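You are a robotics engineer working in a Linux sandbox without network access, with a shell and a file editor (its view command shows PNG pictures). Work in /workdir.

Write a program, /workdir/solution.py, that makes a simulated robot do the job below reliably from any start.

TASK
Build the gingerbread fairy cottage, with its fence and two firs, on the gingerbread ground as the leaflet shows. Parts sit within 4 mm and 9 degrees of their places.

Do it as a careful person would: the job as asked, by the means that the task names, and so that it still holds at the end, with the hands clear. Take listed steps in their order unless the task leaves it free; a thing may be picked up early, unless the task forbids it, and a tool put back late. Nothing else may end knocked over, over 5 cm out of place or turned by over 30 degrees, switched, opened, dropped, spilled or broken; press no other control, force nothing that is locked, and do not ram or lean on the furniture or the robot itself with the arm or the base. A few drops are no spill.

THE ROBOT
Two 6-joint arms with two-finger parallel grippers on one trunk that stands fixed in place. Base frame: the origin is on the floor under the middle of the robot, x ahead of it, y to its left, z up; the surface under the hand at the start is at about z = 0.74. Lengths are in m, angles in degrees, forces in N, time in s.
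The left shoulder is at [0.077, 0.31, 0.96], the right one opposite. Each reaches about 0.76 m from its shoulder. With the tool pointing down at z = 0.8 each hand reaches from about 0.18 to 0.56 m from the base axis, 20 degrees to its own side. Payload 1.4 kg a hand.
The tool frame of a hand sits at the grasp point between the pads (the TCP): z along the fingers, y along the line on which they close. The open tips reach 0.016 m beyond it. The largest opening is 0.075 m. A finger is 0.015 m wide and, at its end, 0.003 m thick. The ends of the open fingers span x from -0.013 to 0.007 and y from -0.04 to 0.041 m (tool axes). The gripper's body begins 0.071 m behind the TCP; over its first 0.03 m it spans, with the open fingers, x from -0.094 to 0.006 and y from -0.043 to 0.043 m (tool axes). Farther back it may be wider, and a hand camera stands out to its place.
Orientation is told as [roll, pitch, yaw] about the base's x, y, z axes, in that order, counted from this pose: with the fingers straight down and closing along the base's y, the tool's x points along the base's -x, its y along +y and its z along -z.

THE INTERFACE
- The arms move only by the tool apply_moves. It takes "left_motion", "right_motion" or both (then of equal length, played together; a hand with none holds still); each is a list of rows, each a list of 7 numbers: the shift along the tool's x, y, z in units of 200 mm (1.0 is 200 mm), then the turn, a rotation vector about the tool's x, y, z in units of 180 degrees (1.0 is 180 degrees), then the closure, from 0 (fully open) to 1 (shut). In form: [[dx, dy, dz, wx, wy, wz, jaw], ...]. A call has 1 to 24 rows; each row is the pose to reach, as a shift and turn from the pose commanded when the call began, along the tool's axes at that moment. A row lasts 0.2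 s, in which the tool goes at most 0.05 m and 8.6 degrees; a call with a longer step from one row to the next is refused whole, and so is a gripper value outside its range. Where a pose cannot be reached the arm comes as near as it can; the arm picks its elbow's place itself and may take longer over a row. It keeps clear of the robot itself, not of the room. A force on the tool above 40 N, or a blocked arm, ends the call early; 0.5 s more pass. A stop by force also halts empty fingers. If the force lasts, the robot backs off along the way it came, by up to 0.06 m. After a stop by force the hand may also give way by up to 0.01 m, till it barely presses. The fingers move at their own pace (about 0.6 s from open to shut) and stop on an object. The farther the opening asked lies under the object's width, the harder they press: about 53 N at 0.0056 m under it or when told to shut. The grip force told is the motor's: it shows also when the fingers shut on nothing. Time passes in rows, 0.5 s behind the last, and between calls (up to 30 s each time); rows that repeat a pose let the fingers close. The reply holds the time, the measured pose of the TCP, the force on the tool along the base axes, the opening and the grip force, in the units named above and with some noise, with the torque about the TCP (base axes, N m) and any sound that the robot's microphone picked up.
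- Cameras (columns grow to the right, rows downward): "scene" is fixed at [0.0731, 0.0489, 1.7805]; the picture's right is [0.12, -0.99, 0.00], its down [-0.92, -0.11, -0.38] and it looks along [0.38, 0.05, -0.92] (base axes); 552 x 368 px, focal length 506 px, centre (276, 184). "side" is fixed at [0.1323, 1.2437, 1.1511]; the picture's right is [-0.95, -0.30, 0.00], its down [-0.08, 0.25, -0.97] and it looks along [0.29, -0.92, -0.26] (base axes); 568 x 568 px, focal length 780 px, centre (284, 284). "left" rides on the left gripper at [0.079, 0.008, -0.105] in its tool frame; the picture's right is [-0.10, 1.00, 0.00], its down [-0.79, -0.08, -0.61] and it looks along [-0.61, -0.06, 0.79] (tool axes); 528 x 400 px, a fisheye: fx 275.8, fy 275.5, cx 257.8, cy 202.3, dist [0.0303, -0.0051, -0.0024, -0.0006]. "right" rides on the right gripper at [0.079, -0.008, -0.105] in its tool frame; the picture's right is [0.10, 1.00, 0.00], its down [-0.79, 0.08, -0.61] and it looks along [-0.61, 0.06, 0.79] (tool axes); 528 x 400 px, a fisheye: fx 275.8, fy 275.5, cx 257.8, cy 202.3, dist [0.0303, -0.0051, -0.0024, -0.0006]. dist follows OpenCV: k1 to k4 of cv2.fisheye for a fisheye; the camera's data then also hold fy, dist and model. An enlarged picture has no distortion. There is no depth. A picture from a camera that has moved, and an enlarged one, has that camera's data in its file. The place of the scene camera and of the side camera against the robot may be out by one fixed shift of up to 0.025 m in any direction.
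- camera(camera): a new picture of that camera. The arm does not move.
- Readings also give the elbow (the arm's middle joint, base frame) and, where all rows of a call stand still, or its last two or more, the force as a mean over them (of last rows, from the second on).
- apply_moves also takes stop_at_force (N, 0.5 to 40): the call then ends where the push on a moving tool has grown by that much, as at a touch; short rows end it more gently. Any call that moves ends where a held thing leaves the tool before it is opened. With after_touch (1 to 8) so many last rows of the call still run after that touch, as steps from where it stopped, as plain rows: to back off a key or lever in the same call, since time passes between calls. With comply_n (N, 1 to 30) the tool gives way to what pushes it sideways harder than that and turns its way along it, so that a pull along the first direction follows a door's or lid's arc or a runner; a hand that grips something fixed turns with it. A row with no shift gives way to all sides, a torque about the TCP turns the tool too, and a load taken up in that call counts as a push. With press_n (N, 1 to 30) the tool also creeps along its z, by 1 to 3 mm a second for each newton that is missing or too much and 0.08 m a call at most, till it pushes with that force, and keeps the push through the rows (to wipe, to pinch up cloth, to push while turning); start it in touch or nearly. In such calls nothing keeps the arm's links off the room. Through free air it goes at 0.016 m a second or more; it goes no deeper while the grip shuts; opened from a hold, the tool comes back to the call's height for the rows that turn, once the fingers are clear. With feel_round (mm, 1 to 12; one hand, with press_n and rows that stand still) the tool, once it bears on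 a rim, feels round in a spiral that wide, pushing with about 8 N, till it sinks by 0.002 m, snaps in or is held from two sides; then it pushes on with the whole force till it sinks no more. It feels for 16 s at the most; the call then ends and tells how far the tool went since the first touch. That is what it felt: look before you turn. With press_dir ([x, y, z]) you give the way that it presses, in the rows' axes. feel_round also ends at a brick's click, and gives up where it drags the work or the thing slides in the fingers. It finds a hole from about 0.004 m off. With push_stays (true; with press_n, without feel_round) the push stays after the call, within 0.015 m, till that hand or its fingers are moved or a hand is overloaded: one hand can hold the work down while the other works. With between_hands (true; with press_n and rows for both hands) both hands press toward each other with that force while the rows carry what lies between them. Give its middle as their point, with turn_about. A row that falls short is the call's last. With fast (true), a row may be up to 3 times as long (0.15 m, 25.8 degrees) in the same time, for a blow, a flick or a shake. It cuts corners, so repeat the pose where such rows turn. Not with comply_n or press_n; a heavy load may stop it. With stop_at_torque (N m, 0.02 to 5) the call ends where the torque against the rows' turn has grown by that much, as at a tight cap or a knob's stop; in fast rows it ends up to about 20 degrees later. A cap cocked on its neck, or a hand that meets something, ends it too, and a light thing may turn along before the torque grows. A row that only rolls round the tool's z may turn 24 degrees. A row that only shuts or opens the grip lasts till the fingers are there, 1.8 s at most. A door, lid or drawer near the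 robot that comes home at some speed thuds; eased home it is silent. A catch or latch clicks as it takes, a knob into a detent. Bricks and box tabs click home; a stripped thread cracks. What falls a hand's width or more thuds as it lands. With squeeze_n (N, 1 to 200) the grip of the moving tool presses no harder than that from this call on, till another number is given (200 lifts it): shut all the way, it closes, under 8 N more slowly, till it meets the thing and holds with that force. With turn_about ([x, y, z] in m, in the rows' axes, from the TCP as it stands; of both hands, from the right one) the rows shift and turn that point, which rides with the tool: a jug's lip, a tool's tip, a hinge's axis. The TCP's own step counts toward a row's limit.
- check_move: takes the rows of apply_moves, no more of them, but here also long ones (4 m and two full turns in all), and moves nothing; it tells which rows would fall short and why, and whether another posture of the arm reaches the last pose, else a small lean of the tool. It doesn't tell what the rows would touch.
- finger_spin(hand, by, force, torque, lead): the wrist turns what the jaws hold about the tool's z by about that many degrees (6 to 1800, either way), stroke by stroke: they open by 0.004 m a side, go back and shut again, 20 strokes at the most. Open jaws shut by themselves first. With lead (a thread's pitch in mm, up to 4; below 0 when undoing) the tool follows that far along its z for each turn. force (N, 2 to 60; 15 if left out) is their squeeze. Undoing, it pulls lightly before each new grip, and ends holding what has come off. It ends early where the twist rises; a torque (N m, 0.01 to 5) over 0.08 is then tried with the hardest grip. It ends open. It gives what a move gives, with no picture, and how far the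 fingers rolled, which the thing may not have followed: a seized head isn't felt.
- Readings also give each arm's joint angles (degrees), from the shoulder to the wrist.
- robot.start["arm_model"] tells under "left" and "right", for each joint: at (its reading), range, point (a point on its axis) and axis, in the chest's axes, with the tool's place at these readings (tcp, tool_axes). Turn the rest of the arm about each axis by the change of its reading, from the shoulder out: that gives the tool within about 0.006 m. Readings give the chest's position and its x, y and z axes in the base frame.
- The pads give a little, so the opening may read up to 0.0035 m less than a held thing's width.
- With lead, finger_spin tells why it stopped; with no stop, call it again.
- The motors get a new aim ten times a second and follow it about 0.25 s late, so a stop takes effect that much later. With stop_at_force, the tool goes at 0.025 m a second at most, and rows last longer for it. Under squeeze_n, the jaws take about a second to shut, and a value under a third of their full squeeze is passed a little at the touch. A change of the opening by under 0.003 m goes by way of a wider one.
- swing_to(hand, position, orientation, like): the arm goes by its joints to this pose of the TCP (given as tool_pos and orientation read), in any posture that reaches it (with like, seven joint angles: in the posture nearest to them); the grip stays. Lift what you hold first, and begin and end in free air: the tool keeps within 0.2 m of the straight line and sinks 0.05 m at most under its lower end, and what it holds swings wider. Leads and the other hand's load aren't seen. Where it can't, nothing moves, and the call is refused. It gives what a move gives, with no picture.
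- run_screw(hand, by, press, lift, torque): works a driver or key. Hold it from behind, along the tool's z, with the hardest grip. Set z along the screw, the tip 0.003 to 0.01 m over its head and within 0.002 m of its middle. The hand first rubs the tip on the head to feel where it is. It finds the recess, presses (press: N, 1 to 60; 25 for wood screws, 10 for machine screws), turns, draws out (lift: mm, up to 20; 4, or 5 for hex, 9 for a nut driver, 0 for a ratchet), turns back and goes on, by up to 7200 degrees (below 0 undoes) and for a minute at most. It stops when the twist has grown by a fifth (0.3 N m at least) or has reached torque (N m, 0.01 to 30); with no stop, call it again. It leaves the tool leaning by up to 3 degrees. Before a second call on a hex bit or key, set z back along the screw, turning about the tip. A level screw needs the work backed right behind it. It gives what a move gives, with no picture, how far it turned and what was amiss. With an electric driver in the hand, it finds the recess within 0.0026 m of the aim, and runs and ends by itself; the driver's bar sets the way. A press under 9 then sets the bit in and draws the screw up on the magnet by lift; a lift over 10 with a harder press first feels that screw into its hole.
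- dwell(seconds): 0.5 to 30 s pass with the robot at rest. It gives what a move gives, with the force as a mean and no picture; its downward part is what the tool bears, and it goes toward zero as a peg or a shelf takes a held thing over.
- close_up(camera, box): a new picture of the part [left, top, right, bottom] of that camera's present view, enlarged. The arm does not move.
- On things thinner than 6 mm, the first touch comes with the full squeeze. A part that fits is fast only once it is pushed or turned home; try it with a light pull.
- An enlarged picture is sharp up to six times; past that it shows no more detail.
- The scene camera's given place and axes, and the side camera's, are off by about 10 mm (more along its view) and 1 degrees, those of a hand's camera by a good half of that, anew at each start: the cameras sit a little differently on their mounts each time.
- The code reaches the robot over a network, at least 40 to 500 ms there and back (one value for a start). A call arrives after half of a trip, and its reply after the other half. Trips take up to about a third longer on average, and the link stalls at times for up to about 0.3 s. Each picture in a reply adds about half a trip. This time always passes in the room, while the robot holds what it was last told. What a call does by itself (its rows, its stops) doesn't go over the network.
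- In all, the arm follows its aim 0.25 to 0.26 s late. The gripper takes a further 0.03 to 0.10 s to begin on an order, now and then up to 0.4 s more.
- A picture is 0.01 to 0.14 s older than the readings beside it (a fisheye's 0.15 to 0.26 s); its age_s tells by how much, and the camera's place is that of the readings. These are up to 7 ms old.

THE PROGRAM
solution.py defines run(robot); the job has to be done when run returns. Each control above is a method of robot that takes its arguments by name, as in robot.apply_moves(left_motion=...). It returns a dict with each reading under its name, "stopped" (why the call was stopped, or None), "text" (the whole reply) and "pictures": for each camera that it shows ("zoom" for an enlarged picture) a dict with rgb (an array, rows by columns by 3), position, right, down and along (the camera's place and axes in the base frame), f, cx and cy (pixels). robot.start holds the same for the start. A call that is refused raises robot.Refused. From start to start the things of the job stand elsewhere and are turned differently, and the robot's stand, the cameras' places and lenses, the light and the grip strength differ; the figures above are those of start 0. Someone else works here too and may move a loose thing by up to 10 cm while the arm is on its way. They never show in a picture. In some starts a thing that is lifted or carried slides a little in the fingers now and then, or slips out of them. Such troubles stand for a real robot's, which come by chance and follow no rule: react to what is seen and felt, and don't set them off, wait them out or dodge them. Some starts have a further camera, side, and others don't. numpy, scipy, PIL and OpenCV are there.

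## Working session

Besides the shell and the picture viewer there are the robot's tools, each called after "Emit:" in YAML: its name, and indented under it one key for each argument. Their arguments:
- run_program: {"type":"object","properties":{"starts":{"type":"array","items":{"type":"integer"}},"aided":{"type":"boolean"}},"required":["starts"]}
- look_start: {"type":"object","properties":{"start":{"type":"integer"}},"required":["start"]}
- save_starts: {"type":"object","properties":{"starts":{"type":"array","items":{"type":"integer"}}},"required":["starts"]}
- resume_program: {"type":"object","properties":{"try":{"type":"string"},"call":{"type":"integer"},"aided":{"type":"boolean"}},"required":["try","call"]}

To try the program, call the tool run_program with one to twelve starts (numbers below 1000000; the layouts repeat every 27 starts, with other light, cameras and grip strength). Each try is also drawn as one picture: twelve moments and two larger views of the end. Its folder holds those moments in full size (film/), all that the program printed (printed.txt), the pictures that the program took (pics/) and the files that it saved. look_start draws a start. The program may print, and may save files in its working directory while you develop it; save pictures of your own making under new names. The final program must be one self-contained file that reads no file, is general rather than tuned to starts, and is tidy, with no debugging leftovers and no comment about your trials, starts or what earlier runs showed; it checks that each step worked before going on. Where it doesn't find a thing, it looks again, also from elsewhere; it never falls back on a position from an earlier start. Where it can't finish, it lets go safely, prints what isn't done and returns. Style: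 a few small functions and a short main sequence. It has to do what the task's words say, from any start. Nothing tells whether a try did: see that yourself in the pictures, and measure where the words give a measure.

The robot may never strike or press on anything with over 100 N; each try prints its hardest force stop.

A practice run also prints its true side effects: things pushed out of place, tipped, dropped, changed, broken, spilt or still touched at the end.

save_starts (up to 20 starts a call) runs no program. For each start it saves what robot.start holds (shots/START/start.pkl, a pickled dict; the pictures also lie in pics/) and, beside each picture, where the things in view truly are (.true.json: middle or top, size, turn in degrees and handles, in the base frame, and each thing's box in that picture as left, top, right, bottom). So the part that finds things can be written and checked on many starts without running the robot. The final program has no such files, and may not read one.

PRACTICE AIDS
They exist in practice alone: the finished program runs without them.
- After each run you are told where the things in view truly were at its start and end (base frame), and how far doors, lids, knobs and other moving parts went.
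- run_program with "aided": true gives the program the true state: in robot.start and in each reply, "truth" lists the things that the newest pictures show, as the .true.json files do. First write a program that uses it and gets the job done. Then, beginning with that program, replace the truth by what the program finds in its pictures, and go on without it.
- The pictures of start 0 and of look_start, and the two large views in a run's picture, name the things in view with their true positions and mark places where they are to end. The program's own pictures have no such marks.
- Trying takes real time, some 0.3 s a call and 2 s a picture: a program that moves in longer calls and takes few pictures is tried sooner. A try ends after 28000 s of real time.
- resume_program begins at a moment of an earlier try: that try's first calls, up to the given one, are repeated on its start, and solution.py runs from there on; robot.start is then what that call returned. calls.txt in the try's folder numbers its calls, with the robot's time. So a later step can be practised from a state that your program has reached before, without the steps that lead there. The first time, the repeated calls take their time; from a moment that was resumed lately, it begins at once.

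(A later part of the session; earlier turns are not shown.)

View /workdir/v/a.png

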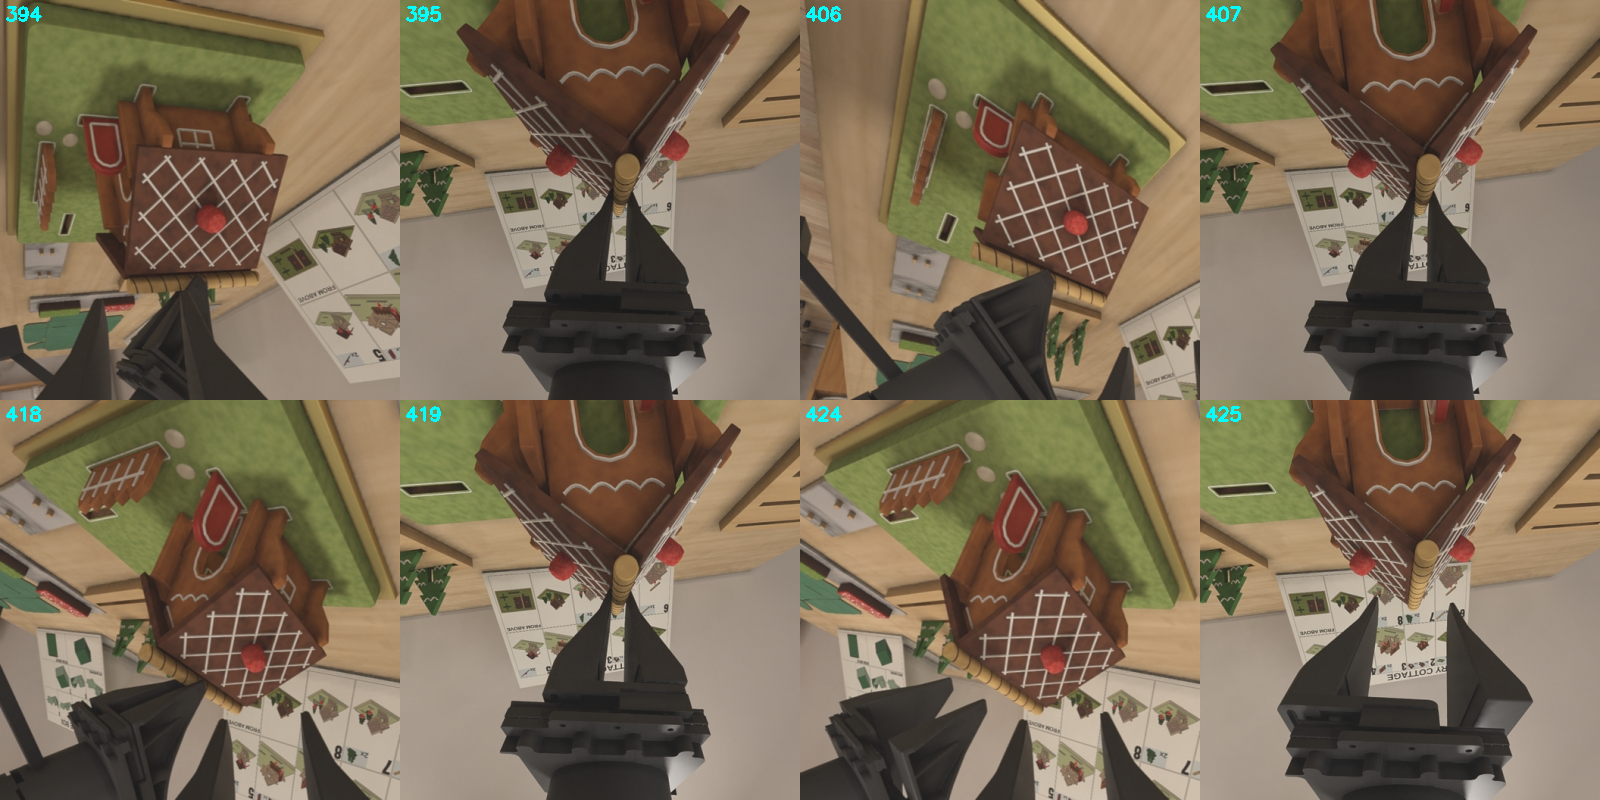

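```bash
cd /workdir; cat src/80_work.py
```

```text
# ---------------------------------------------------------------- handling the parts

def let_go(room, arm, grip):
    """Opens the fingers a little for the part to settle between them, then as far as there is room, and draws them back."""
    arm.load = None
    arm.play([arm.q])
    away = arm.T @ pose(grip.out * (grip.back + 3))
    obstacles = np.r_[room.things(), room.limbs(room.other(arm))]
    roomy = [wide for wide in (15, 19, 28, 38, 50) if keeps_off(hand(wide), np.array([arm.T, away]), obstacles).min() > wide / 8]
    arm.jaws(max(arm.opening, min(grip.width + 4.5, WIDEST)), rows=4)
    if not grip.by_horn:
        arm.jaws(max([grip.opening] + roomy))
    arm.slide(away, pace=0.25, rest=1)


def approach(room, arm, grip, part, views, within=np.eye(4)):
    """Brings the open hand to a part, looks once more and puts the fingers round it. Gives the tool's pose on the part."""
    expected = part.T @ within @ grip.T
    arm.opening = grip.opening
    room.travel(arm, arm.solve(part.T @ within @ grip.away), rest=1)
    if grip.width == 7:
        arm.poise()
    if not measure(room, [part], views + [snap(room, arm, part.centre, part.shape.radius + 15)]):
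        raise Trouble(f"the {part.shape.name} is no longer where it was")
    goal, trim = part.T @ within @ grip.T, np.zeros(6)
    if norm(gap(expected, goal) * (1, 1, 1, 1.5, 1.5, 1.5)) > 18:
        raise Trouble(f"the {part.shape.name} has moved")
    arm.slide(goal @ pose(grip.out * grip.back))
    try:
        near = goal @ pose(grip.out * 27 * grip.by_horn)
        arm.slide(near @ pose(grip.out * 12), pace=0.25)
        passed = arm.close_in(near @ pose(grip.out * 10), near, 1.5, trim, 2)
        if grip.by_horn and passed > -3.5:
            passed, _ = arm.stroke(near, goal, 1, trim)
        wanted, reached = put(np.array([goal, arm.T]), arm.hand.tips)[..., 2].min(1) - TABLE
        if passed < -3.5 - grip.by_neck - 3.5 * (wanted < 3) or part.shape is ROLL and reached > max(wanted, 2.5) + 2.8:
            raise Trouble(f"something is in the way of the fingers at the {part.shape.name}")
    except Trouble:
        room.snags = np.r_[room.snags, put(goal, NIP)]
        arm.slide(goal @ pose(grip.out * grip.back), pace=0.25)
        raise
    return grip.T @ nudge(gap(goal, arm.T) * (1, 0, 1, 0, 1, 0))


def grasp(room, hold, part, views):
    arm, grip = hold.arm, hold.grip
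    held = approach(room, arm, grip, part, views)
    part.squash = np.maximum(part.squash, np.eye(3)[np.abs(held[:3, 1]).argmax()] * max(1.8 / grip.width, 0.04))
    if not arm.clasp(*((12.5, 2) if part.shape is ROLL else (grip.width, 7))):
        room.snags = np.r_[room.snags, put(arm.T, NIP)]
        let_go(room, arm, grip)
        raise Trouble(f"the fingers missed the {part.shape.name}")
    arm.load, arm.grasp, part.built = part, held, False


def pick(room, hold, part, views):
    arm, rise = hold.arm, headroom(room, part)
    room.park(room.other(arm))
    grasp(room, hold, part, views)
    arm.slide(shift(z=rise) @ arm.tool(arm.aim), pace=0.25)


def meeting(room, giver, hold):
    """A posture of the giver in which the other arm can take the part over, and its weight does not twist the grip."""
    part, taker = giver.load, hold.arm
    turns = pose(turn=Rotation.random(30000, RANDOM.integers(1000)).as_rotvec(degrees=True))
    turns[::3] = spin(Z, RANDOM.uniform(0, 360, 10000)) @ UPRIGHT
    middles = RANDOM.uniform((260, -120, 860), (500, 160, 1020), (30000, 3))
    poses = pose(middles) @ turns @ pose(-part.shape.middle)
    q = np.array([[arm.solve(poses @ grip.T), arm.solve(poses @ grip.away)] for arm, grip in ((giver, giver.grip), (taker, hold.grip))])
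    tool = poses @ giver.grasp
    lever = np.cross(middles - tool[:, :3, 3], tool[:, :3, 1])[:, 2]
    cost = strain(q).max(1).sum(0) + rows_between(giver.q, q[0, 0]) / 20 + rows_between(taker.q, q[1, 0]) / 40 + abs(lever) / 20
    obstacles = room.things(but=[part])
    for k in np.argsort(cost)[:40]:
        between = norm(giver.balls(q[0, 0, k])[:, None] - taker.balls(q[1, 0, k])).min()
        space = min(room.clearance(giver, q[0, :, k], obstacles).min(), room.clearance(taker, q[1, :, k], obstacles).min())
        if cost[k] < 100 and between > 150 and space > 25:
            return q[0, 0, k]
    raise Trouble("the hands find no place to meet")


def hand_over(room, giver, hold):
    part, taker = giver.load, hold.arm
    room.park(taker)
    room.travel(giver, meeting(room, giver, hold), rest=1)
    views = [snap(room, giver, part.centre, part.shape.radius + 15)]
    if not examine(room, taker, [part], views, least=2):
        raise Trouble(f"the {part.shape.name} cannot be made out in the hand")
    if not takeover(giver.grip, hold, least=1):
        raise Trouble(f"the {part.shape.name} has shifted in the hand")
    grasp(room, hold, part, views)
    let_go(room, giver, giver.grip)


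def resting_poses(room, shape, count):
    """Random poses of a part over the table, more or less flat, at no particular height."""
    lying = UPRIGHT @ spin(Z, RANDOM.uniform(0, 360, count)) if shape is ROLL else spin(X, RANDOM.choice((0, 180 * (shape is not ROOF)), count))
    tilts = RANDOM.normal(size=(count, 3)) * RANDOM.choice((0, 15, 45), (count, 1))
    spots = pose(lifted(RANDOM.uniform(*room.table, (count, 2)), 0), tilts)
    return spots @ spin(Z, RANDOM.uniform(0, 360, count)) @ lying @ pose(-shape.middle)


def onward(room, part):
    """The holds that can take a part from where it lies flat towards its place, with one hand-over at most."""
    goals = landings(room, part, gentle(part.shape))
    if part.shape in (ROOF, ROLL):
        return goals
    steep = [grip for grip in grips(part.shape) if abs(grip.T[2, 2]) > 0.7 and np.abs(put(grip.T, Hand.corners)[:, 2]).min() > 28]
    return [Hold(arm, grip, 0) for arm in room.arms for grip in steep
            if any(goal.grip is grip if goal.arm is arm else takeover(grip, goal) for goal in goals)]


def set_down(room, arm, pull=0 * Z):
    """Lays what a hand holds on the table, clear of all things and of a pull on the ground, if possible handy for its place."""
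    part = arm.load
    poses, outline = resting_poses(room, part.shape, 20000), thin(part.shape.cloud, 80)
    points = put(poses, outline)
    lawns = put(pose(np.outer((0, 0.5, 1), pull)) @ room.ground.T, GROUND.cloud).reshape(-1, 3)
    others = points_on(room.known(but=[part]))
    space, to_rack, to_board, to_tall = (KDTree(np.r_[things[:, :2], [(0, 0)]]).query(points[..., :2])[0].min(1)
                                         for things in (np.r_[others, lawns], room.racks, room.boards, others[others[:, 2] > 830]))
    poses[:, 2, 3] += TABLE + 3 + 8 * (to_board < 10) - points[..., 2].min(1)
    q = arm.solve(np.stack([poses @ arm.grasp, poses @ arm.grip.away, shift(z=50) @ poses @ arm.grasp], 1))
    cost = strain(q).max(1) + np.ptp(points[..., 2], axis=1) / 4 + rows_between(arm.q, q[:, 0]) / 10 + 15 * (to_board < 30)
    beyond = box_distance(points[..., :2], *room.table).max(1)
    cost += 2 * np.maximum(40 - space, 0) + 100 * (space < 20) + np.interp(beyond, (-50, 0, 30), (0, 25 * (part.shape is ROLL), 110))
    cost += np.maximum(65 - to_rack, 0) / 2 + np.maximum(90 - to_tall, 0) / 5 + np.maximum(points[..., 0].mean(1) - 480, 0) / 6
    flat = poses if part.shape is not ROLL else poses @ spin(Z, np.degrees(np.arctan2(-poses[:, 2, 0], poses[:, 2, 1])))
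    awkward = [strain(hold.arm.solve(np.array([flat, shift(z=40) @ flat]) @ hold.grip.T)).max(0) for hold in thin(onward(room, part), 24)]
    cost -= 5 * np.log1p(30 * np.sum(np.reshape(awkward, (-1, len(cost))) < 1, 0))
    obstacles = room.things(but=[part])
    for k in np.argsort(cost)[:np.sum(cost < 80)]:
        if room.clearance(arm, q[k], obstacles, hand(arm.grip.opening)).min() > 3:
            room.travel(arm, q[k, 2])
            arm.slide(poses[k] @ arm.grasp, pace=0.25, rest=1)
            return let_go(room, arm, arm.grip)
    raise Trouble(f"no free spot for the {part.shape.name}")


# ---------------------------------------------------------------- bringing things within reach

LEAD = 30  # how far a towing hand's aim runs ahead of it


def tow(room, riders, ways, pull, views):
    """Pulls things over the table, with a finger that is put in or behind the first of them.

    The soft joints are told more and more until they follow, so that the finger keeps its height and does not tip out.
    """
    hold = cheapest(holds(room, riders[0], riders[0].T, pull + LEAD * unit(pull), ways), riders[0])
    arm = hold.arm
    room.park(room.other(arm))
    approach(room, arm, hold.grip, riders[0], views)
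    start, way, trim, lead, done = arm.T, unit(pull), (arm.aim - arm.q) / 2, 0, 0
    try:
        while done < norm(pull) - 4:
            ahead = min(done + 12, norm(pull))
            aim = arm.solve(pose(ahead * way) @ start) + trim + lead * arm.give(way)
            arm.play([np.clip(aim, *LIMITS.T)], stop_at_force=20)
            done = (arm.T - start)[:3, 3] @ way
            trim += 0.5 * (arm.solve(pose(done * way) @ start) - arm.q)
            lead += 0.6 * (ahead - done)
            if lead > 2.5 * LEAD:
                raise Trouble(f"the {riders[0].shape.name} does not come along")
    finally:
        for part in riders:
            room.found(part, pose((arm.T - start)[:3, 3] * (1, 1, 0)) @ part.T)
        arm.play([arm.q] * 2)
        arm.slide(arm.T @ shift(z=-hold.grip.back), pace=0.25)


def draw_rack_near(room, part):
    """Pulls the rack in which a part stands a little nearer, by the foremost plate in it."""
    riders = [other for other in room.parts if other.racked and norm(other.centre - part.centre) < 180]
    riders.sort(key=lambda other: other.centre[0])
    views, normal = locate(room, riders[0]), riders[0].T[:3, 2] * (1, 1, 0)
    tow(room, riders, [grip for grip in grips(riders[0].shape) if grip.width == 7], -60 * np.sign(normal[0]) * normal, views)
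    presumed = riders[0].T
    locate(room, riders[0])
    for other in riders[1:]:
        other.T = pose((riders[0].T - presumed)[:3, 3] * (1, 1, 0)) @ other.T
    room.racks = np.r_[room.racks, points_on(riders)]


def hooks(room, pull):
    """Grips that can shift the ground, with one finger in a slot or behind an edge and the other in the air."""
    way, pins, found = unit(pull) @ room.ground.T[:3, :3], [], []
    for x, y, *halves in RINGS:
        slot, half = shift(x, y, -8) @ spin(Z, 90 * np.argmax(halves)), max(halves) - 17
        skew = way @ slot[:3, 0]
        pins += [(slot @ shift(half * np.sign(skew)), 0, (11, 11))]
        pins += [(slot @ shift(spot), skew, (11, 11)) for spot in np.linspace(-half, half, 5)]
    for heading, half, out in (0, 150, 100), (90, 100, 150), (180, 150, 100), (270, 100, 150):
        edge = spin(Z, heading) @ shift(0, -out - 5.5, -10)
        pins += [(edge @ shift(spot), way @ edge[:3, 0], (13, -2)) for spot in range(20 - half, half, 20) if way @ edge[:3, 1] > 0]
    for pin, skew, tilts in filter(lambda pin: abs(pin[1]) < 0.55, pins):  # askew, the finger slides along what it pushes
        cost = abs(np.cross(pin[:3, 3], way)[2]) / 12 - pin[:3, 3] @ way / 50 + 25 * skew ** 2
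        for flip, side, lean in grid((0, 180), (0, 1), (-27, -15, 0, 15, 27)):
            finger = pin @ spin(Z, 180 * side) @ shift(z=4) @ spin(X, tilts[int(side)]) @ spin(Y, lean)
            T = finger @ shift(y=39) @ DOWN @ spin(Z, flip) @ shift(z=-12)
            overhang = -T[:3, 2] @ way + 0.8 * max(-T[:3, 0] @ way, 0) + 0.15 * max(-finger[:3, 1] @ way, 0)
            found.append(Grip(GROUND, T, WIDEST, cost + (lean / 15) ** 2 + 12 * max(overhang - 0.1, 0)))
    riders = room.things(but=[part for part in room.parts if not part.built])
    for grip, space in zip(found, keeps_off(hand(WIDEST), room.ground.T @ [grip.T for grip in found], riders)):
        grip.cost += max(20 - space, 0) / 2  # the ground slides and turns under the hand
    return found


def berth(room, pull, points):
    """How far the points keep from the ground while it is shifted."""
    local = put(inv(pose(np.outer(np.linspace(0.1, 1, 10), pull)) @ room.ground.T), points)
    return box_distance(local[..., :2], (-160, -110), (160, 110)).min(initial=100)


def strays(room):
    """The parts that lie about where the ground could run into them."""
    return [part for part in room.parts if (part.on_table or part.shape is ROLL) and not (part.racked or part.built)]


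def in_way(room, pull):
    return [part for part in strays(room) if pull.any() and berth(room, pull, points_on([part])) < 10]


def hardship(count):
    """The fewer holds will do, the likelier it is that none is left when things stand a little otherwise."""
    return 12 * np.exp(-count / 2) + HARSH * (count == 0)


def rehearse(room, part, grounds):
    """How hard it would be to put a part in when its turn comes, with the ground at each of the poses."""
    trial, turn, rise = copy.copy(room), room.parts.index(part), (part.entry + HOVER) * Z
    trial.leaflet, trial.parts = room.leaflet[:0], room.parts[turn:]
    takers = pickups(trial, part, gentle)
    tools = np.reshape([part.T @ hold.grip.T for hold in takers], (-1, 4, 4))
    built = lifted(np.concatenate([room.leaflet[:0]] + [put(other.place, other.shape.cloud) for other in room.parts[:turn]]), 0)
    trial.parts = []

    def possible(place):
        free = [(twin, [grip for grip in gentle(part.shape) if keeps_off(hand(grip.opening), twin @ [grip.T, grip.away], built).min() > 2])
                for twin in twins(part.shape, place)]
        return [[hold for twin, ways in free for hold in holds(trial, part, ground @ twin, rise, ways)] for ground in grounds]

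    costs = []
    for ground, *found in zip(grounds, *map(possible, [part.place] + spare_places(part, room.parts[:turn]))):
        goals, *stops = [{(hold.arm, hold.grip) for hold in each if hold.cost < 4.5} for each in found]
        spaces = keeps_off(hand(19), inv(ground) @ tools, thin(built, 400)) if takers else ()
        starts = {(hold.arm, hold.grip) for hold, space in zip(takers, spaces) if space > 15}
        detours = [6 + hardship(len(starts & stop)) + hardship(len(stop & goals)) for stop in stops]
        detours += [10 + hardship(len(starts))] * (part.shape in (ROOF, ROLL))
        costs.append(40 * (not found[0]) + 15 * (not starts) + hardship(len(goals) / 2) + min([hardship(len(starts & goals))] + detours))
    return np.array(costs)


def toil(room, pull):
    """How much harder than usual it is to get a finger to where it can shift the ground."""
    if not pull.any():
        return 0
    found = holds(room, room.ground, room.ground.T, pull + LEAD * unit(pull), hooks(room, pull))
    return max(min((hold.cost + hold.grip.cost for hold in found), default=60) - 4, 0)


def allowed_pulls(room):
    """The shifts of the ground that table, racks and boards allow, each with what speaks against it."""
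    x, y = room.ground.T[:2, 3]
    brink = room.boards[:, 0].min(initial=room.table[0][0] + 35) + 35  # any nearer, and the ground might tip off the table
< truncated lines 268-282 >
...ll does not end just where it should
    again = 14 + np.maximum(388 - room.ground.T[0, 3] - pulls[:, 0], 0) / 1.5  # close to the trunk it is hard to shift it again
    for part in todo[::-1]:
        ahead = rehearse(room, part, pose(pulls) @ room.ground.T) + np.minimum(ahead, costs.min() + again)
        costs = np.r_[ahead[0], scatter @ ahead / scatter.sum(1)] + drawbacks
    return pulls[min([0, *np.argsort(costs)[:12]], key=lambda k: costs[k] + toil(room, pulls[k]))]


def lay_aside(room, part, pull):
    """Takes a part out of the way of a pull on the ground, and looks where it has come to lie."""
    views = locate(room, part)
    try:
        pick(room, cheapest(pickups(room, part), part), part, views)
        set_down(room, room.holder(part), pull)
    finally:
        if not room.holder(part):
            locate(room, part)
    if part in in_way(room, pull):
        raise Trouble(f"the {part.shape.name} is still in the way of the ground")


def draw_ground(room, pull):
    """Shifts the ground, after laying aside what is in its way."""
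    for part in in_way(room, pull):
        lay_aside(room, part, pull)
    start, views = room.ground.centre, locate_ground(room)
    if norm(room.ground.centre - start) > 15:
        raise Trouble("the ground has moved")
    tow(room, [room.ground], hooks(room, pull), pull + 8 * unit(pull), views)


def bring_near(room):
    """Pulls the racks and the ground nearer, where the hands could not reach all over them."""
    for attempt in range(6):
        try:
            for arm in room.arms:
                if arm.load:
                    set_down(room, arm)
            if attempt:
                locate_ground(room)
            for part in room.parts:
                if part.racked and part.centre[0] > 500 and not pickups(room, part, gentle):
                    draw_rack_near(room, part)
            pull = best_pull(room, 4 + 5 * attempt ** 0.5)
            if not pull.any():
                return
            draw_ground(room, pull)
        except Trouble as trouble:
            print(f"{trouble}; trying again")


# ---------------------------------------------------------------- putting the parts in

def twin_of(room, part, T):
    """Of a part's place and its twin, the one that is nearer to the pose T."""
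    return min(twins(part.shape, part.place), key=lambda twin: norm(gap(room.ground.T @ twin, T)[3:]))


def offset(room, part, point):
    """How a point of the part lies off its place, and how the part is turned, in the place's axes."""
    off = gap(room.ground.T @ twin_of(room, part, part.T) @ pose(point), part.T @ pose(point))
    off[5] *= part.shape is not ROLL
    return off


def seated(room, part):
    """Whether a part sits well within the limits, or will once it is let go.

    A tab cannot be far out along its slot, nor a plate too deep in it. Roofs and roll settle by themselves, except along the ridge.
    """
    off, held = offset(room, part, part.shape.middle), room.holder(part)
    if part.shape not in (ROOF, ROLL):
        off[:2] *= 0.5 if part.place[2, 3] < 0 else 1, 0.5 if held or off[1] < 0 else 1
    elif part.shape is ROLL:
        off[:3] *= (0.7, 0.3, 1.8) if held else (0.4, 0.4, 0.7)
    elif held:
        off[:3] *= 0.8, 1.8, 0.8
    return norm(off[:3]) < 3 and norm(off[3:]) < 5


def leaning(room, part):
    """Whether a plate has its foot down in its slot, however it leans."""
    off = offset(room, part, (0, 6, 0))
    return part.shape not in (ROOF, ROLL) and norm(off[:3] * (0.5, 1, 0.7)) < 3.5 and norm(off[4:]) < 5 and abs(off[3]) < 30


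def corner_first(part, mouth, end, lift):
    """Poses that put a tab into the mouth of its slot with one corner, draw that to the slot's end and lower the other one."""
    foot = part.shape.prisms[0].loops[0]
    half = foot[foot[:, 1] == 0, 0].max()
    return np.array([mouth @ shift(end * (half + along), -down) @ spin(Z, -end * np.degrees(share * lift / (2 * half))) @ shift(-end * half)
                     for along, down, share in ((-2, 0, 1), (3, 3.5, 1), (4, 3.5, 1), (4, 4.5, 0.6), (3, 5.5, 0.2))])


def start_in(room, arm, part, goal, aside, trim):
    """Dabs a plate lightly at the mouth of its slot, a tab with one corner first, and tells if it went in."""
    mouth, obstacles = shift(z=part.entry) @ goal @ shift(z=aside), room.things(but=[part])

    def merit(way):
        poses = corner_first(part, mouth, *way)
        q = arm.solve(np.r_[shift(z=13) @ poses[:1], poses] @ arm.grasp)
        space = min(room.clearance(arm, q, obstacles, arm.hand).min(), keeps_off(part.shape, poses[:1], obstacles)[0])
        return min(ease(q).min(), 6) + 2 * min(space, 4) + way[1] + way[0] * arm.grasp[0, 3] / 20

    first, *steps = corner_first(part, mouth, *max(grid((1, -1), (5.5, 4, 2.5)), key=merit)) if part.place[2, 3] < 0 else [mouth]
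    above, over = (shift(z=height) @ first @ arm.grasp for height in (13, 5))
    arm.slide(above)
    passed = arm.close_in(above, over, 1, trim, (1.6, 9, 0.7) if steps else 1.4, inv(arm.grasp))
    downward = arm.solve(shift(z=-1) @ over) - arm.solve(over)
    trim += downward * np.clip((arm.T - arm.tool(arm.aim - trim))[2, 3] - 0.5, -2, 6)  # friction and weight leave it high or low
    arm.play(np.linspace(arm.aim, arm.aim + downward * np.clip((9 if steps else 10) - passed, 5, 12), 7)[1:])
    if steps:
        arm.play(arm.solve(np.array(steps) @ arm.grasp) + trim)
    return (mouth - part.T)[2, 3] > 2.5


def push_home(arm, part, goal, trim):
    """Lowers a plate in stages, with a little circling; where it sticks, that grows and the aim is mended. Tells if it got down."""
    height, sway, trim = part.entry - 5, 1.2, trim.copy()
    while sway < 5:
        heights = np.linspace(height, max(height - 14, -4), 9)[1:]
        turn = np.arange(8) * np.pi / 2.5
        circling = np.c_[np.cos(turn), np.sin(turn), np.zeros(8)] * sway * np.linspace(1.5, 0, 8)[:, None].clip(0, 1)
        arm.play(arm.solve(goal @ pose(circling[:, [0, 2, 1]] + np.outer(heights, Y)) @ arm.grasp) + trim)
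        over = (part.T - goal)[2, 3]
        if heights[-1] == -4 and over < 2:
            return True
        if over > heights[-1] + 5.9:
            sway += 1.3
            trim += arm.solve(pose(-0.7 * (part.T - goal)[:3, 3] * (1, 1, 0)) @ arm.T) - arm.q
        else:
            height = heights[-1]
    return over < 5.5


def lay_on(arm, part, goal, trim):
    """Lowers a roof into its hooks, or the roll to just over the ridge, where the fingers would meet the roofs."""
    end = shift(z=3 * (part.shape is ROLL)) @ goal @ arm.grasp
    arm.slide(shift(z=part.entry) @ end)
    return arm.close_in(shift(z=part.entry - 1) @ end, end, 2, trim, 1.5) > -2.5


def watch(room, arm, part, wanted=lambda: True):
    """Measures a part and the ground with both cameras."""
    views = [snap(room, each, *scene(room, part)) for each in (room.other(arm), arm)]
    return examine(room, room.other(arm), [part, room.ground], views, 2, wanted)


def insert(room, arm, part, place):
    """Puts the held part into a place, which is told in the ground's frame, while the other hand watches."""
    observer, trim, down = room.other(arm), np.zeros(6), False
    room.park(observer)
    hover = shift(z=part.entry + HOVER) @ room.ground.T @ place @ arm.grasp
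    room.travel(arm, arm.solve(hover))
    arm.bound = np.array([hover, room.ground.T @ place @ arm.grasp, room.ground.T @ place @ arm.grip.away])
    try:
        vantage(room, observer, [part, room.ground], *scene(room, part), [(arm.T @ arm.mount)[:3, 3]])
        for aside in 0, 0, 0.8, -0.8, 0, 1.5, -1.5:
            if not (down and part.shape is ROLL or watch(room, arm, part)):
                raise Trouble(f"the {part.shape.name} cannot be made out over its place")
            goal = room.ground.T @ place
            try:
                if part.shape in (ROOF, ROLL):
                    down = lay_on(arm, part, goal, trim)
                else:
                    down = start_in(room, arm, part, goal, aside, trim) and push_home(arm, part, goal, trim)
                if down:
                    watch(room, arm, part, lambda: seated(room, part))
                if down and seated(room, part):
                    let_go(room, arm, arm.grip)
                    return watch(room, arm, part, lambda: seated(room, part))
            finally:
                if arm.load:
                    arm.slide(shift(z=(hover - arm.tool(arm.aim))[2, 3]) @ arm.tool(arm.aim), pace=0.25, rest=2)
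    finally:
        arm.bound = arm.bound[:0]
    raise Trouble(f"the {part.shape.name} does not go in")


def straighten(room, part, views):
    """Sets a leaning plate upright, with fingers that close round it but do not grip it."""
    place, obstacles, ways = twin_of(room, part, part.T), room.things(but=[part, room.ground]), []
    for grip in filter(lambda grip: grip.width == 7, grips(part.shape)):
        poses, space = room.ground.T @ place @ grip.T @ [shift(z=3), shift(z=-10)], np.inf
        for width in -3, 8, 20, 38, 60:
            space = min(space, keeps_off(hand(width + 12), poses, obstacles).min())
            ways += [Grip(part.shape, grip.T, width, grip.cost + 30 / width + 20 / space - grip.T[1, 3] / 15)] if width > 8 and space > 4 else []
    hold = cheapest(holds(room, Part(part.shape), room.ground.T @ place, 0 * Z, ways), part)
    room.park(room.other(hold.arm))
    approach(room, hold.arm, hold.grip, room.ground, views, within=place)
    for opening in np.linspace(hold.grip.opening, 9.5, 4)[1:]:
        hold.arm.jaws(opening, rows=2)
    part.T = room.ground.T @ place
    let_go(room, hold.arm, Grip(part.shape, hold.grip.T, 7))


def stop_over(room, part, spare):
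    """Stands a part in a spare place for a while."""
    place, part.place = part.place, spare
    try:
        build(room, part, attempts=3)
    finally:
        part.place, part.built = place, False


def worth_laying_down(room, part, hold, whim):
    """Whether a part that has no good way to its place might have one if it were laid on the table anew."""
    prospects = onward(room, part) if hold else landings(room, part, grips(part.shape))
    return room.holder(part) or (whim > 1 or not part.racked) and prospects and pickups(room, part, gentle)


def carry_in(room, part, views, whim):
    """Takes a part up, hands it over as need be and puts it in, or else makes that possible. Tells if it sits."""
    hold = plan(room, part, whim)
    if hold is None or hold.cost > 16:
        cost, spare = perch(room, part)
        if cost < (24 if hold or whim < 2 else 80):
            return stop_over(room, part, spare)
    if (hold is None or hold.cost > HARSH and whim < 3) and worth_laying_down(room, part, hold, whim):
        if not room.holder(part):
            pick(room, cheapest(pickups(room, part, gentle), part), part, views)
        return set_down(room, room.holder(part))
    if hold is None:
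        return bring_near(room)
    if not room.holder(part):
        pick(room, hold, part, views)
    while isinstance(hold.then, Hold):
        hand_over(room, hold.arm, hold.then)
        hold = hold.then
    return insert(room, hold.arm, part, twin_of(room, part, hold.then))


def build(room, part, attempts=10):
    """Brings a part into its place from wherever it is, and tries again where a step does not work."""
    for attempt in range(attempts):
        try:
            if attempt:
                locate_ground(room)
            held = room.holder(part)
            views = [] if held else locate(room, part)
            if not held and not seated(room, part) and leaning(room, part):
                straighten(room, part, views)
            elif not held and seated(room, part) or carry_in(room, part, views, whim=min(attempt, 3)):
                part.built = True
                return
        except Trouble as trouble:
            print(f"{trouble}; trying again")
    raise Trouble(f"the {part.shape.name} could not be put in")


# ---------------------------------------------------------------- the job

def secure(room, parts):
    """Checks parts that are built in and mends them. One that cannot be mended but is still in stays as it is."""
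    for part in parts:
        try:
            build(room, part, attempts=4)
        except Trouble:
            if not part.built:
                raise
            print(f"The {part.shape.name} may not sit well.")


def allot(room):
    """Gives each part its place. Of like parts the nearest goes first, to the place that is farthest from its arm."""
    for shape in dict.fromkeys(part.shape for part in room.parts):
        like = [part for part in room.parts if part.shape is shape]
        shoulder = (60, 300 * room.free_arm(like[0].centre[1]).side)
        places = sorted((item[1:] for step in LEAFLET for item in step if item[0] is shape),
                        key=lambda item: -norm((room.ground.T @ item[0])[:2, 3] - shoulder))
        for part, T, (place, entry) in zip(like, sorted((part.T for part in like), key=lambda T: T[0, 3]), places):
            part.T, part.place, part.entry = T, place, entry


def touches(part, other):
    return part.shape.distance(put(inv(part.place) @ other.place, other.shape.cloud)).min() < 3


def uppermost(room):
    """The parts that are built in and can still be set right: not the walls, and none that another one but a wall rests on."""
    built = [part for part in room.parts if part.built and part.shape is not WALL]
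    return [part for k, part in enumerate(built) if not any(touches(later, part) for later in built[k + 1:])]


def assemble(room):
    """Builds the parts in, in the leaflet's order. Those that a part will cover are checked before it, and all at the end."""
    for part in room.parts:
        if not part.built:
            hinders = part.shape in (ROOF, ROLL, FORK)  # with these in, a finger hardly gets to where it can shift the ground
            coming = [other for other in room.parts if other is part or hinders and not other.built]
            if any(rehearse(room, other, [room.ground.T]) > HARSH + 8 for other in coming):
                bring_near(room)
            secure(room, [other for other in uppermost(room) if part.shape is ROOF or touches(part, other)])
            build(room, part)
    secure(room, uppermost(room))


def run(robot):
    room = Room(robot)
    try:
        for arm in room.arms:
            arm.anchor()
            room.park(arm)
        learn_arms(room, glimpse(robot))
        survey(room)
        allot(room)
        bring_near(room)
        assemble(room)
    except Trouble as trouble:
        print(f"Stopped because {trouble}. Not built in:", ", ".join(part.shape.name for part in room.parts if not part.built))
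    for arm in room.arms:
        with contextlib.suppress(Trouble):
            if arm.load:
                set_down(room, arm)
            room.park(arm)
```

```bash
cd /workdir; cat src/70_grips.py; cat src/25_parts.py
```

```text
# ---------------------------------------------------------------- choosing grips

HOVER = 13  # how far a part waits over the first thing that it will meet
HARSH = 32  # the cost of a way to handle a part that may well harm it
ROUND_ABOUT = {0: 4, -13: 4, 13: 4, -25: 1.5, 25: 1.5}  # leans round the roll, and how far past its axis the fingers then reach


class Grip:
    """A pose of the tool on a shape, with the width held there and how awkward it is.

    Before it grips and after it lets go, the hand has the given opening and stands back:
    along its fingers, or up the plate where it holds that by the neck.
    """

    def __init__(self, shape, T, width, cost=0.0, gap=12):
        self.T, self.width, self.cost = T, width, cost
        self.by_neck = bool(shape.necks) and abs(T[0, 1]) > 0.9 and T[1, 2] < -0.57
        self.by_horn = self.by_neck and abs(T[0, 3]) > 50  # one finger is then in the gable's slot, with little play
        self.opening = min(round(width) + (6 if self.by_horn else gap), WIDEST)
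        x, y, z = put(inv(T), shape.cloud).T
        self.out = T[1, :3] if self.by_neck else -Z
        between = (np.abs(x) < 12) & (np.abs(y) < self.opening / 2 + 5)
        self.back = 30 + 8 * self.by_horn if self.by_neck else 26 - z[between].min(initial=-6)
        self.away = T @ pose(self.out * self.back)


def twins(shape, place):
    """A place, and the same with the part turned about."""
    both = [place, place @ spin(Z if shape is ROOF else Y, 180)]
    return [T @ spin(Z, angle) for T in both for angle in ROUND_ABOUT] if shape is ROLL else both


def crowds(shape):
    """For each way in which a shape is built in: the obstacles that stand close by then, in the shape's frame."""
    items = [item for step in LEAFLET for item in step]
    for k, (other, place, _) in enumerate(items):
        for twin in twins(shape, place) if other is shape and shape in (WALL, DOOR, POINT) else ():
            points = put(inv(twin), np.concatenate([put(T, built.cloud) for built, T, _ in items[:k]]))
            yield lifted(points[(shape.distance(points) < 45) & (points[:, 1] > 25)], 0)


def face_grips(shape):
    """Fingers on both faces of a plate: for each direction the best few, and the best that fit among its neighbours.

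    They cost more than grips on the edges, for they dent the plate, and a dented gable or fir stands askew.
    The dent is least where one of the fingers' steps ends just inside the plate.
    """
    harm = 4 if shape in (WALL, FENCE, DOOR) else HARSH
    body, found, neighbours = shape.prisms[0], [], list(crowds(shape))[:2]
    x, y = (grid(np.arange(-72, 73, 3), np.arange(-66, 67, 3)) + shape.middle[:2]).T
    for angle in -120, -105, -90, -75, -60, *range(-48, 49, 8), 60, 75, 90, 105, 120:
        poses = pose(np.c_[x, y, 0 * x]) @ spin(Z, angle) @ spin(X, 90) @ shift(z=-8)
        cover = (body.rim(put(poses, grid((-6, -3, 0, 3, 6), (0,), (1, 5, 9, 13)))) < -0.5).mean(1)
        poses, cover = poses[cover > 0.6], cover[cover > 0.6]
        behind_tips = np.arange(0, 120, 2)
        depth = ((body.rim(put(poses, grid((0,), (0,), 16 - behind_tips))) < 0) * behind_tips).max(1)
        aside = np.abs(put(inv(poses), shape.middle[None])[:, 0, 0])
        cost = (angle / 50) ** 2 + aside / 25 + 4 * (1 - cover) + np.abs(depth - 22) / 12
        order = np.argsort(cost)
        order = order[depth[order] < 45]
        for flipped in poses, poses @ spin(Z, 180):
            free = order[keeps_off(hand(7), flipped[order], lifted(thin(shape.cloud, 120), 0)) > -0.1]
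            chosen = []
            for k in free:
                if len(chosen) < 3 and all(norm((poses[k] - poses[j])[:3, 3]) > 15 for j in chosen):
                    chosen.append(k)
            for crowd in neighbours if len(free) and abs(angle) < 70 else ():
                space = keeps_off(hand(19), flipped[free], crowd)
                chosen += [free[np.argmin(cost[free] + 10 / np.maximum(space, 0.1))]] * int(space.max() > 3)
            found += [Grip(shape, flipped[k], 7, cost[k] + harm, gap=9 * STRIDE - 1) for k in set(chosen)]
    return found


def crosswise_grips(shape, centre, width, depth, leans, cost, gap=12):
    """Fingers that close along y of the centre, come down its z and reach depth beyond it with their lower corner."""
    poses = {lean: shift(-lean / 13) @ spin(Y, lean) @ DOWN @ shift(z=depth - 16 - 5 * abs(np.tan(np.radians(lean)))) for lean in leans}
    return [Grip(shape, centre @ spin(Z, flip) @ T, width, cost + (lean / 35) ** 2, gap) for lean, T in poses.items() for flip in (0, 180)]


def neck_grips(shape, x, y, width):
    """Fingers that come from the top on two edges of a plate, with their lower corner in the middle of the edge."""
    centre = shift(x, y) @ spin(X, -90)
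    poses = {lean: spin(Y, lean) @ DOWN @ shift(np.clip(lean / 5, -6, 6), 0, -16) for lean in range(-45, 46, 9)}
    return [Grip(shape, centre @ spin(Z, flip) @ T, width, (lean / 35) ** 2) for lean, T in poses.items() for flip in (90, -90)]


@functools.cache
def grips(shape):
    """All ways to hold a shape."""
    if shape is ROLL:
        return [grip for along in (-40, -20, 0, 20, 40) for angle, depth in ROUND_ABOUT.items() for grip in crosswise_grips(
            shape, shift(z=along) @ spin(Z, angle) @ spin(X, -90) @ spin(Z, 90), 13, depth, range(-45, 46, 15),
            abs(along) / 25 + (angle / 12) ** 2)]
    if shape is ROOF:
        return [grip for heading in range(0, 180, 15) for grip in crosswise_grips(
            shape, shift(z=11) @ spin(Z, heading), 18, 5.5, (-48, -41, -33, -24, -12, 0, 12, 24, 33, 41), abs(np.sin(np.radians(heading))))]
    found = face_grips(shape)
    for x, y, heading, width in shape.spans:
        for centre in shift(x, y) @ spin(X, np.array([0, 180])) @ spin(Z, heading + 90):
            cramped = shape.distance(put(centre, np.outer((1, -1), Y) * (width / 2 + 12))).min() < 0
            found += crosswise_grips(shape, centre, width, 2.5, (-40, -32, -16, 0, 16, 32, 40), 2 + cramped, 7 if cramped else 12)
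    return found + [grip for neck in shape.necks for grip in neck_grips(shape, *neck)]


def gentle(shape):
    return [grip for grip in grips(shape) if grip.cost < HARSH]


class Hold:
    """An arm with a grip, and what follows: a place to put the part in, or the hold that takes it over."""

    def __init__(self, arm, grip, cost, then=None):
        self.arm, self.grip, self.cost, self.then = arm, grip, cost, then


def strain(q):
    """How awkward joint angles are; a posture that will not do counts a hundred."""
    slack = np.minimum(ease(q), 80 - np.abs(q[..., 4] - 90))
    stretch = 7 * np.exp((37 - q[..., 2]) / 5)  # with the elbow nearly straight, a degree of it is less than a millimetre
    return np.where(slack > 3, 8 / np.maximum(slack, 3) + stretch, 100)


def holds(room, part, T, move, ways):
    """The holds that can take or leave a part at the pose T, and move it from there by that shift."""
    riders = [other for other in room.parts if other.built and part is room.ground]
    obstacles = [room.things(but=[part])] * 2 + [room.things(but=[part, *riders])] * 2
    points, found = put(T, part.shape.cloud), []
    lowest = points[:, 2].min() + (15 if np.ptp(points[:, 2]) > 45 and part.shape is not ROOF else 0)
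    for opening in sorted({grip.opening for grip in ways}):
        alike = [grip for grip in ways if grip.opening == opening]
        tool, away = T @ [grip.T for grip in alike], T @ [grip.away for grip in alike]
        too_low = put(tool, hand(opening).tips)[..., 2].min(1) < lowest - 2
        snagged = np.exp(-(norm(put(tool, NIP) - room.snags) / 16) ** 2).sum(1)
        for arm in room.arms:
            q = arm.solve(np.stack([tool, away, pose(move / 2) @ tool, pose(move) @ tool], 1))
            effort = strain(q).max(1) + 100 * too_low + (5 if part.shape is ROLL else 2) * snagged ** 0.5
            chosen = np.nonzero(effort < 100)[0]
            if len(chosen):
                spaces = np.min([room.clearance(arm, q[chosen, k], obstacles[k], hand(opening)) for k in range(4)], 0)
                found += [Hold(arm, alike[k], effort[k] + 10 / space, T) for k, space in zip(chosen, spaces) if space > 2]
    return found


def cheapest(found, part):
    """The best of the holds, with more chance each time, so that one which fails is not tried for ever."""
    if not found:
        raise Trouble(f"no hand can get at the {part.shape.name}")
    part.whim = min(part.whim + 0.7, 4)
    return min(found, key=lambda hold: hold.cost + hold.grip.cost + part.whim * RANDOM.random())


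def takeover(grip, goal, least=5):
    """What it costs to hand a part over from a grip to the goal's.

    None where the hands would come too near, or squeeze it the same way, which crushes it.
    """
    between = inv(grip.T) @ goal.grip.T
    space = abs(between[1, 1]) < 0.6 and hand(grip.opening).distance(put(between, hand(goal.grip.opening).cloud)).min()
    return 4.5 + between[2, 2] + 12 / space if space > least else None


def headroom(room, part):
    """How far a part has to be raised to come free."""
    heights = np.arange(5, 100, 5)
    space = keeps_off(part.shape, pose(np.outer(heights, Z)) @ part.T, room.things(but=[part]))
    if part.built and space.min() < -2.5:
        raise Trouble(f"another part rests on the {part.shape.name}")
    return max(35, heights[space < 3].max(initial=0) + 10)


def pickups(room, part, kind=grips):
    return holds(room, part, part.T, headroom(room, part) * Z, kind(part.shape))


def landings(room, part, ways):
    """The holds that can put a part in its place."""
    return [hold for twin in twins(part.shape, part.place) for hold in holds(room, part, room.ground.T @ twin, (part.entry + HOVER) * Z, ways)]


def plan(room, part, whim=0):
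    """The first of the holds that bring a part to its place, or None. whim adds chance, and weighs against the present grip."""
    holder, plans = room.holder(part), []
    own = [holder.grip] if holder else []
    starts = {(hold.arm, hold.grip): hold.cost for hold in ([Hold(holder, own[0], 0)] if holder else pickups(room, part))}
    ways = grips(part.shape) + own
    goals = landings(room, part, ways)
    for goal in goals:
        goal.cost += 4 * whim * (goal.grip in own)
    for swaps in range(3):
        for goal in goals:
            goal.cost += goal.grip.cost + whim * RANDOM.random()
        plans += [(goal.cost + starts[goal.arm, goal.grip], goal) for goal in goals if (goal.arm, goal.grip) in starts]
        if swaps == 2 or not starts or part.shape in (ROOF, ROLL) or any(cost < 14 + 12 * swaps for cost, _ in plans):
            return min(plans, key=lambda item: item[0], default=(0, None))[1]
        best = {(goal.arm, goal.grip): goal for goal in sorted(goals, key=lambda goal: -goal.cost) if goal.grip not in own}
        takers, goals = sorted(best.values(), key=lambda goal: goal.cost), []
        for arm in room.arms:
            others = [goal for goal in takers if goal.arm is not arm]
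            for grip in ways:
                choice = others[:10] + thin(others[10:], 60 if (arm, grip) in starts else 12)
                options = [(cost + goal.cost, k) for k, goal in enumerate(choice) if (cost := takeover(grip, goal))]
                if options:
                    goals.append(Hold(arm, grip, min(options)[0], choice[min(options)[1]]))


def spare_places(part, built):
    """The places of firs that are still free, if the part can stand in them."""
    host, taken = {DOOR: FORK, FORK: FORK, POINT: POINT}.get(part.shape), [other.place for other in (part, *built)]
    return [place for step in LEAFLET for shape, place, _ in step if shape is host and not any(place is other for other in taken)]


def perch(room, part):
    """A spare place where one arm can stand a part and the other can take it on to its own place, with the cost."""
    ways, standing, before = [], copy.copy(part), part.place
    for place in spare_places(part, [other for other in room.parts if other.built]):
        standing.T, part.place = room.ground.T @ place, place
        legs = plan(room, part), plan(room, standing)
        ways += [(legs[0].cost + legs[1].cost, place)] if all(legs) else []
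    part.place = before
    return min(ways, key=lambda way: way[0], default=(np.inf, None))


BEAD = 0.5  # height of an icing line's middle over its face
GABLE = mirrored((58, 0), (58, 29.5), (72, 47.6), (78, 64.4), (72.8, 69.5), (66.4, 63.1), (46.9, 82.6), (46.9, 40.6),
                 (37.6, 40.6), (37.6, 84), (35, 94.5), (0, 129.6))
GABLE_ICING = [[(-32.5, 90), (0, 122.5), (32.5, 90)], scallops(-30, 30, 84, 4, 5)]
HORNS = [(-62.5, 59, 31), (62.5, 59, 31)]  # from a gable's slot to the tip of its hook
DOORWAY_GABLE = Shape("doorway gable", [Prism("ginger", GABLE, [[(15.2, 14.3), (-15.2, 14.3), *arc(0, 46.6, 15.2, 180, 0, 6)]])],
                      GABLE_ICING + [[(18, 11.7), (-18, 11.7), *arc(0, 47, 18, 180, 0, 6), (18, 11.7)]],
                      spans=[(0, 7, 90, 14), (26.2, 50, 0, 23), (-26.2, 50, 0, 23)], necks=HORNS)
WINDOW_GABLE = Shape("window gable", [Prism("ginger", GABLE, [arc(0, 52, 12.7, 360, 30, 11)])],
                     GABLE_ICING + [arc(0, 52, 15, 0, 360, 12)], spans=[(0, 21, 90, 42), (24.6, 52, 0, 26), (-24.6, 52, 0, 26)], necks=HORNS)
WALL = Shape("wall", [Prism("ginger", mirrored((34, 0), (35.7, 1.7), (35.7, 30.8), (44.7, 30.8), (44.7, 1.7), (46.4, 0), (58, 0), (58, 60)))],
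             [frame(0, 33.2, 14, 12.2), [(0, 21), (0, 45.4)], [(-14, 33.2), (14, 33.2)], scallops(-32, 32, 56.7, 4, 5.2)],
             spans=[(x, 30, 90, 60) for x in (-20, 0, 20)])
DOOR = Shape("door", [Prism("red", [(-15, 0), (15, 0), *arc(0, 42.6, 15, 0, 180, 6)])],
             [[(-10.2, 16.5), (10.2, 16.5), *arc(0, 42.9, 10.2, 0, 180, 6), (-10.2, 16.5)]],
             spans=[(0, 14, 0, 30), (0, 34, 0, 30)], necks=[(0, 29, 30)], step=1.5)
FENCE = Shape("fence", [Prism("ginger", mirrored((45, 0), (45, 39), (36, 50), (27, 39), (18, 50), (9, 39), (0, 50)))],
              [[(x, 15), (x, 41)] for x in range(-36, 37, 18)] + [[(-42, 31.7), (42, 31.7)]],
              spans=[(x, 25, 90, 50) for x in (-18, 0, 18)])
FORK = Shape("forked fir half", [Prism("fir", mirrored((24, 0), (24, 12), *tiers(12), (10.7, 84), (6.6, 84), (4.6, 82), (4.6, 47.4)))],
             snow(12), spans=[(0, 43, 0, 56), (0, 69, 0, 38), (0, 4, 0, 48)], necks=[(0, 61, 38)])
POINT = Shape("pointed fir half", [Prism("fir", mirrored((4.6, 37.2), (4.6, 2), (6.6, 0), *tiers(0), (0, 92)))],
              snow(0) + [scallops(-11, 11, 68.8, 2, 5.2)], spans=[(0, 31, 0, 56), (0, 57, 0, 38)], necks=[(0, 49, 38)])
ROOF = Shape("roof", [Prism("cocoa", frame(0, 0, 46, 60)[:4]), Prism("red", arc(0, 0, 8.8, 0, 345, 23), low=3.5, high=18)],
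             lattice(), step=4, faces=(1,))
ROLL = Shape("ridge roll", [Prism("wafer", arc(0, 0, 6.5, 0, 345, 23), low=-60, high=60)], covers=[])
RINGS = [(-55, 65, 61, 6), (-55, -15, 61, 6), (-76, -41, 6, 18), (0, -80, 48, 6), (95, 52, 27, 6), (98, -45, 27, 6)]
GROUND = Shape("ground", [Prism("lawn", [corner for k, (x, y) in enumerate(frame(0, 0, 140, 90)[:4])
                                         for corner in arc(x, y, 10, 90 * k - 90, 90 * k, 2)], low=-15.5, high=0)],
               [frame(*ring) for ring in RINGS], step=4, faces=(1,),
               covers=[lifted(frame(0, 0, 166, 116) + frame(0, 0, 146, 96), -19)])

# The leaflet: each part, its place on the ground, and how far above that place it first meets something.
UPRIGHT, CROSSWISE = spin(X, 90), spin(Z, 90) @ spin(X, 90)
LEAFLET = [
    [(DOORWAY_GABLE, shift(-55, -15, -12) @ UPRIGHT, 12), (WINDOW_GABLE, shift(-55, 65, -12) @ UPRIGHT, 12)],
    [(WALL, shift(x, 25, 0) @ CROSSWISE, 80) for x in (-96.2, -13.8)],
    [(FENCE, shift(0, -80, -12) @ UPRIGHT, 12), (DOOR, shift(-76, -41, -12) @ CROSSWISE, 12)],
    [(ROOF, shift(-55 + 36 * side, 25, 86.8) @ spin(Y, 45 * side), 10) for side in (-1, 1)],
    [(ROLL, shift(-55, 25, 125) @ UPRIGHT, 12)],
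    [(FORK, shift(x, y, -12) @ UPRIGHT, 12) for x, y, _, _ in RINGS[4:]],
    [(POINT, shift(x, y, 0) @ CROSSWISE, 72) for x, y, _, _ in RINGS[4:]]]
```

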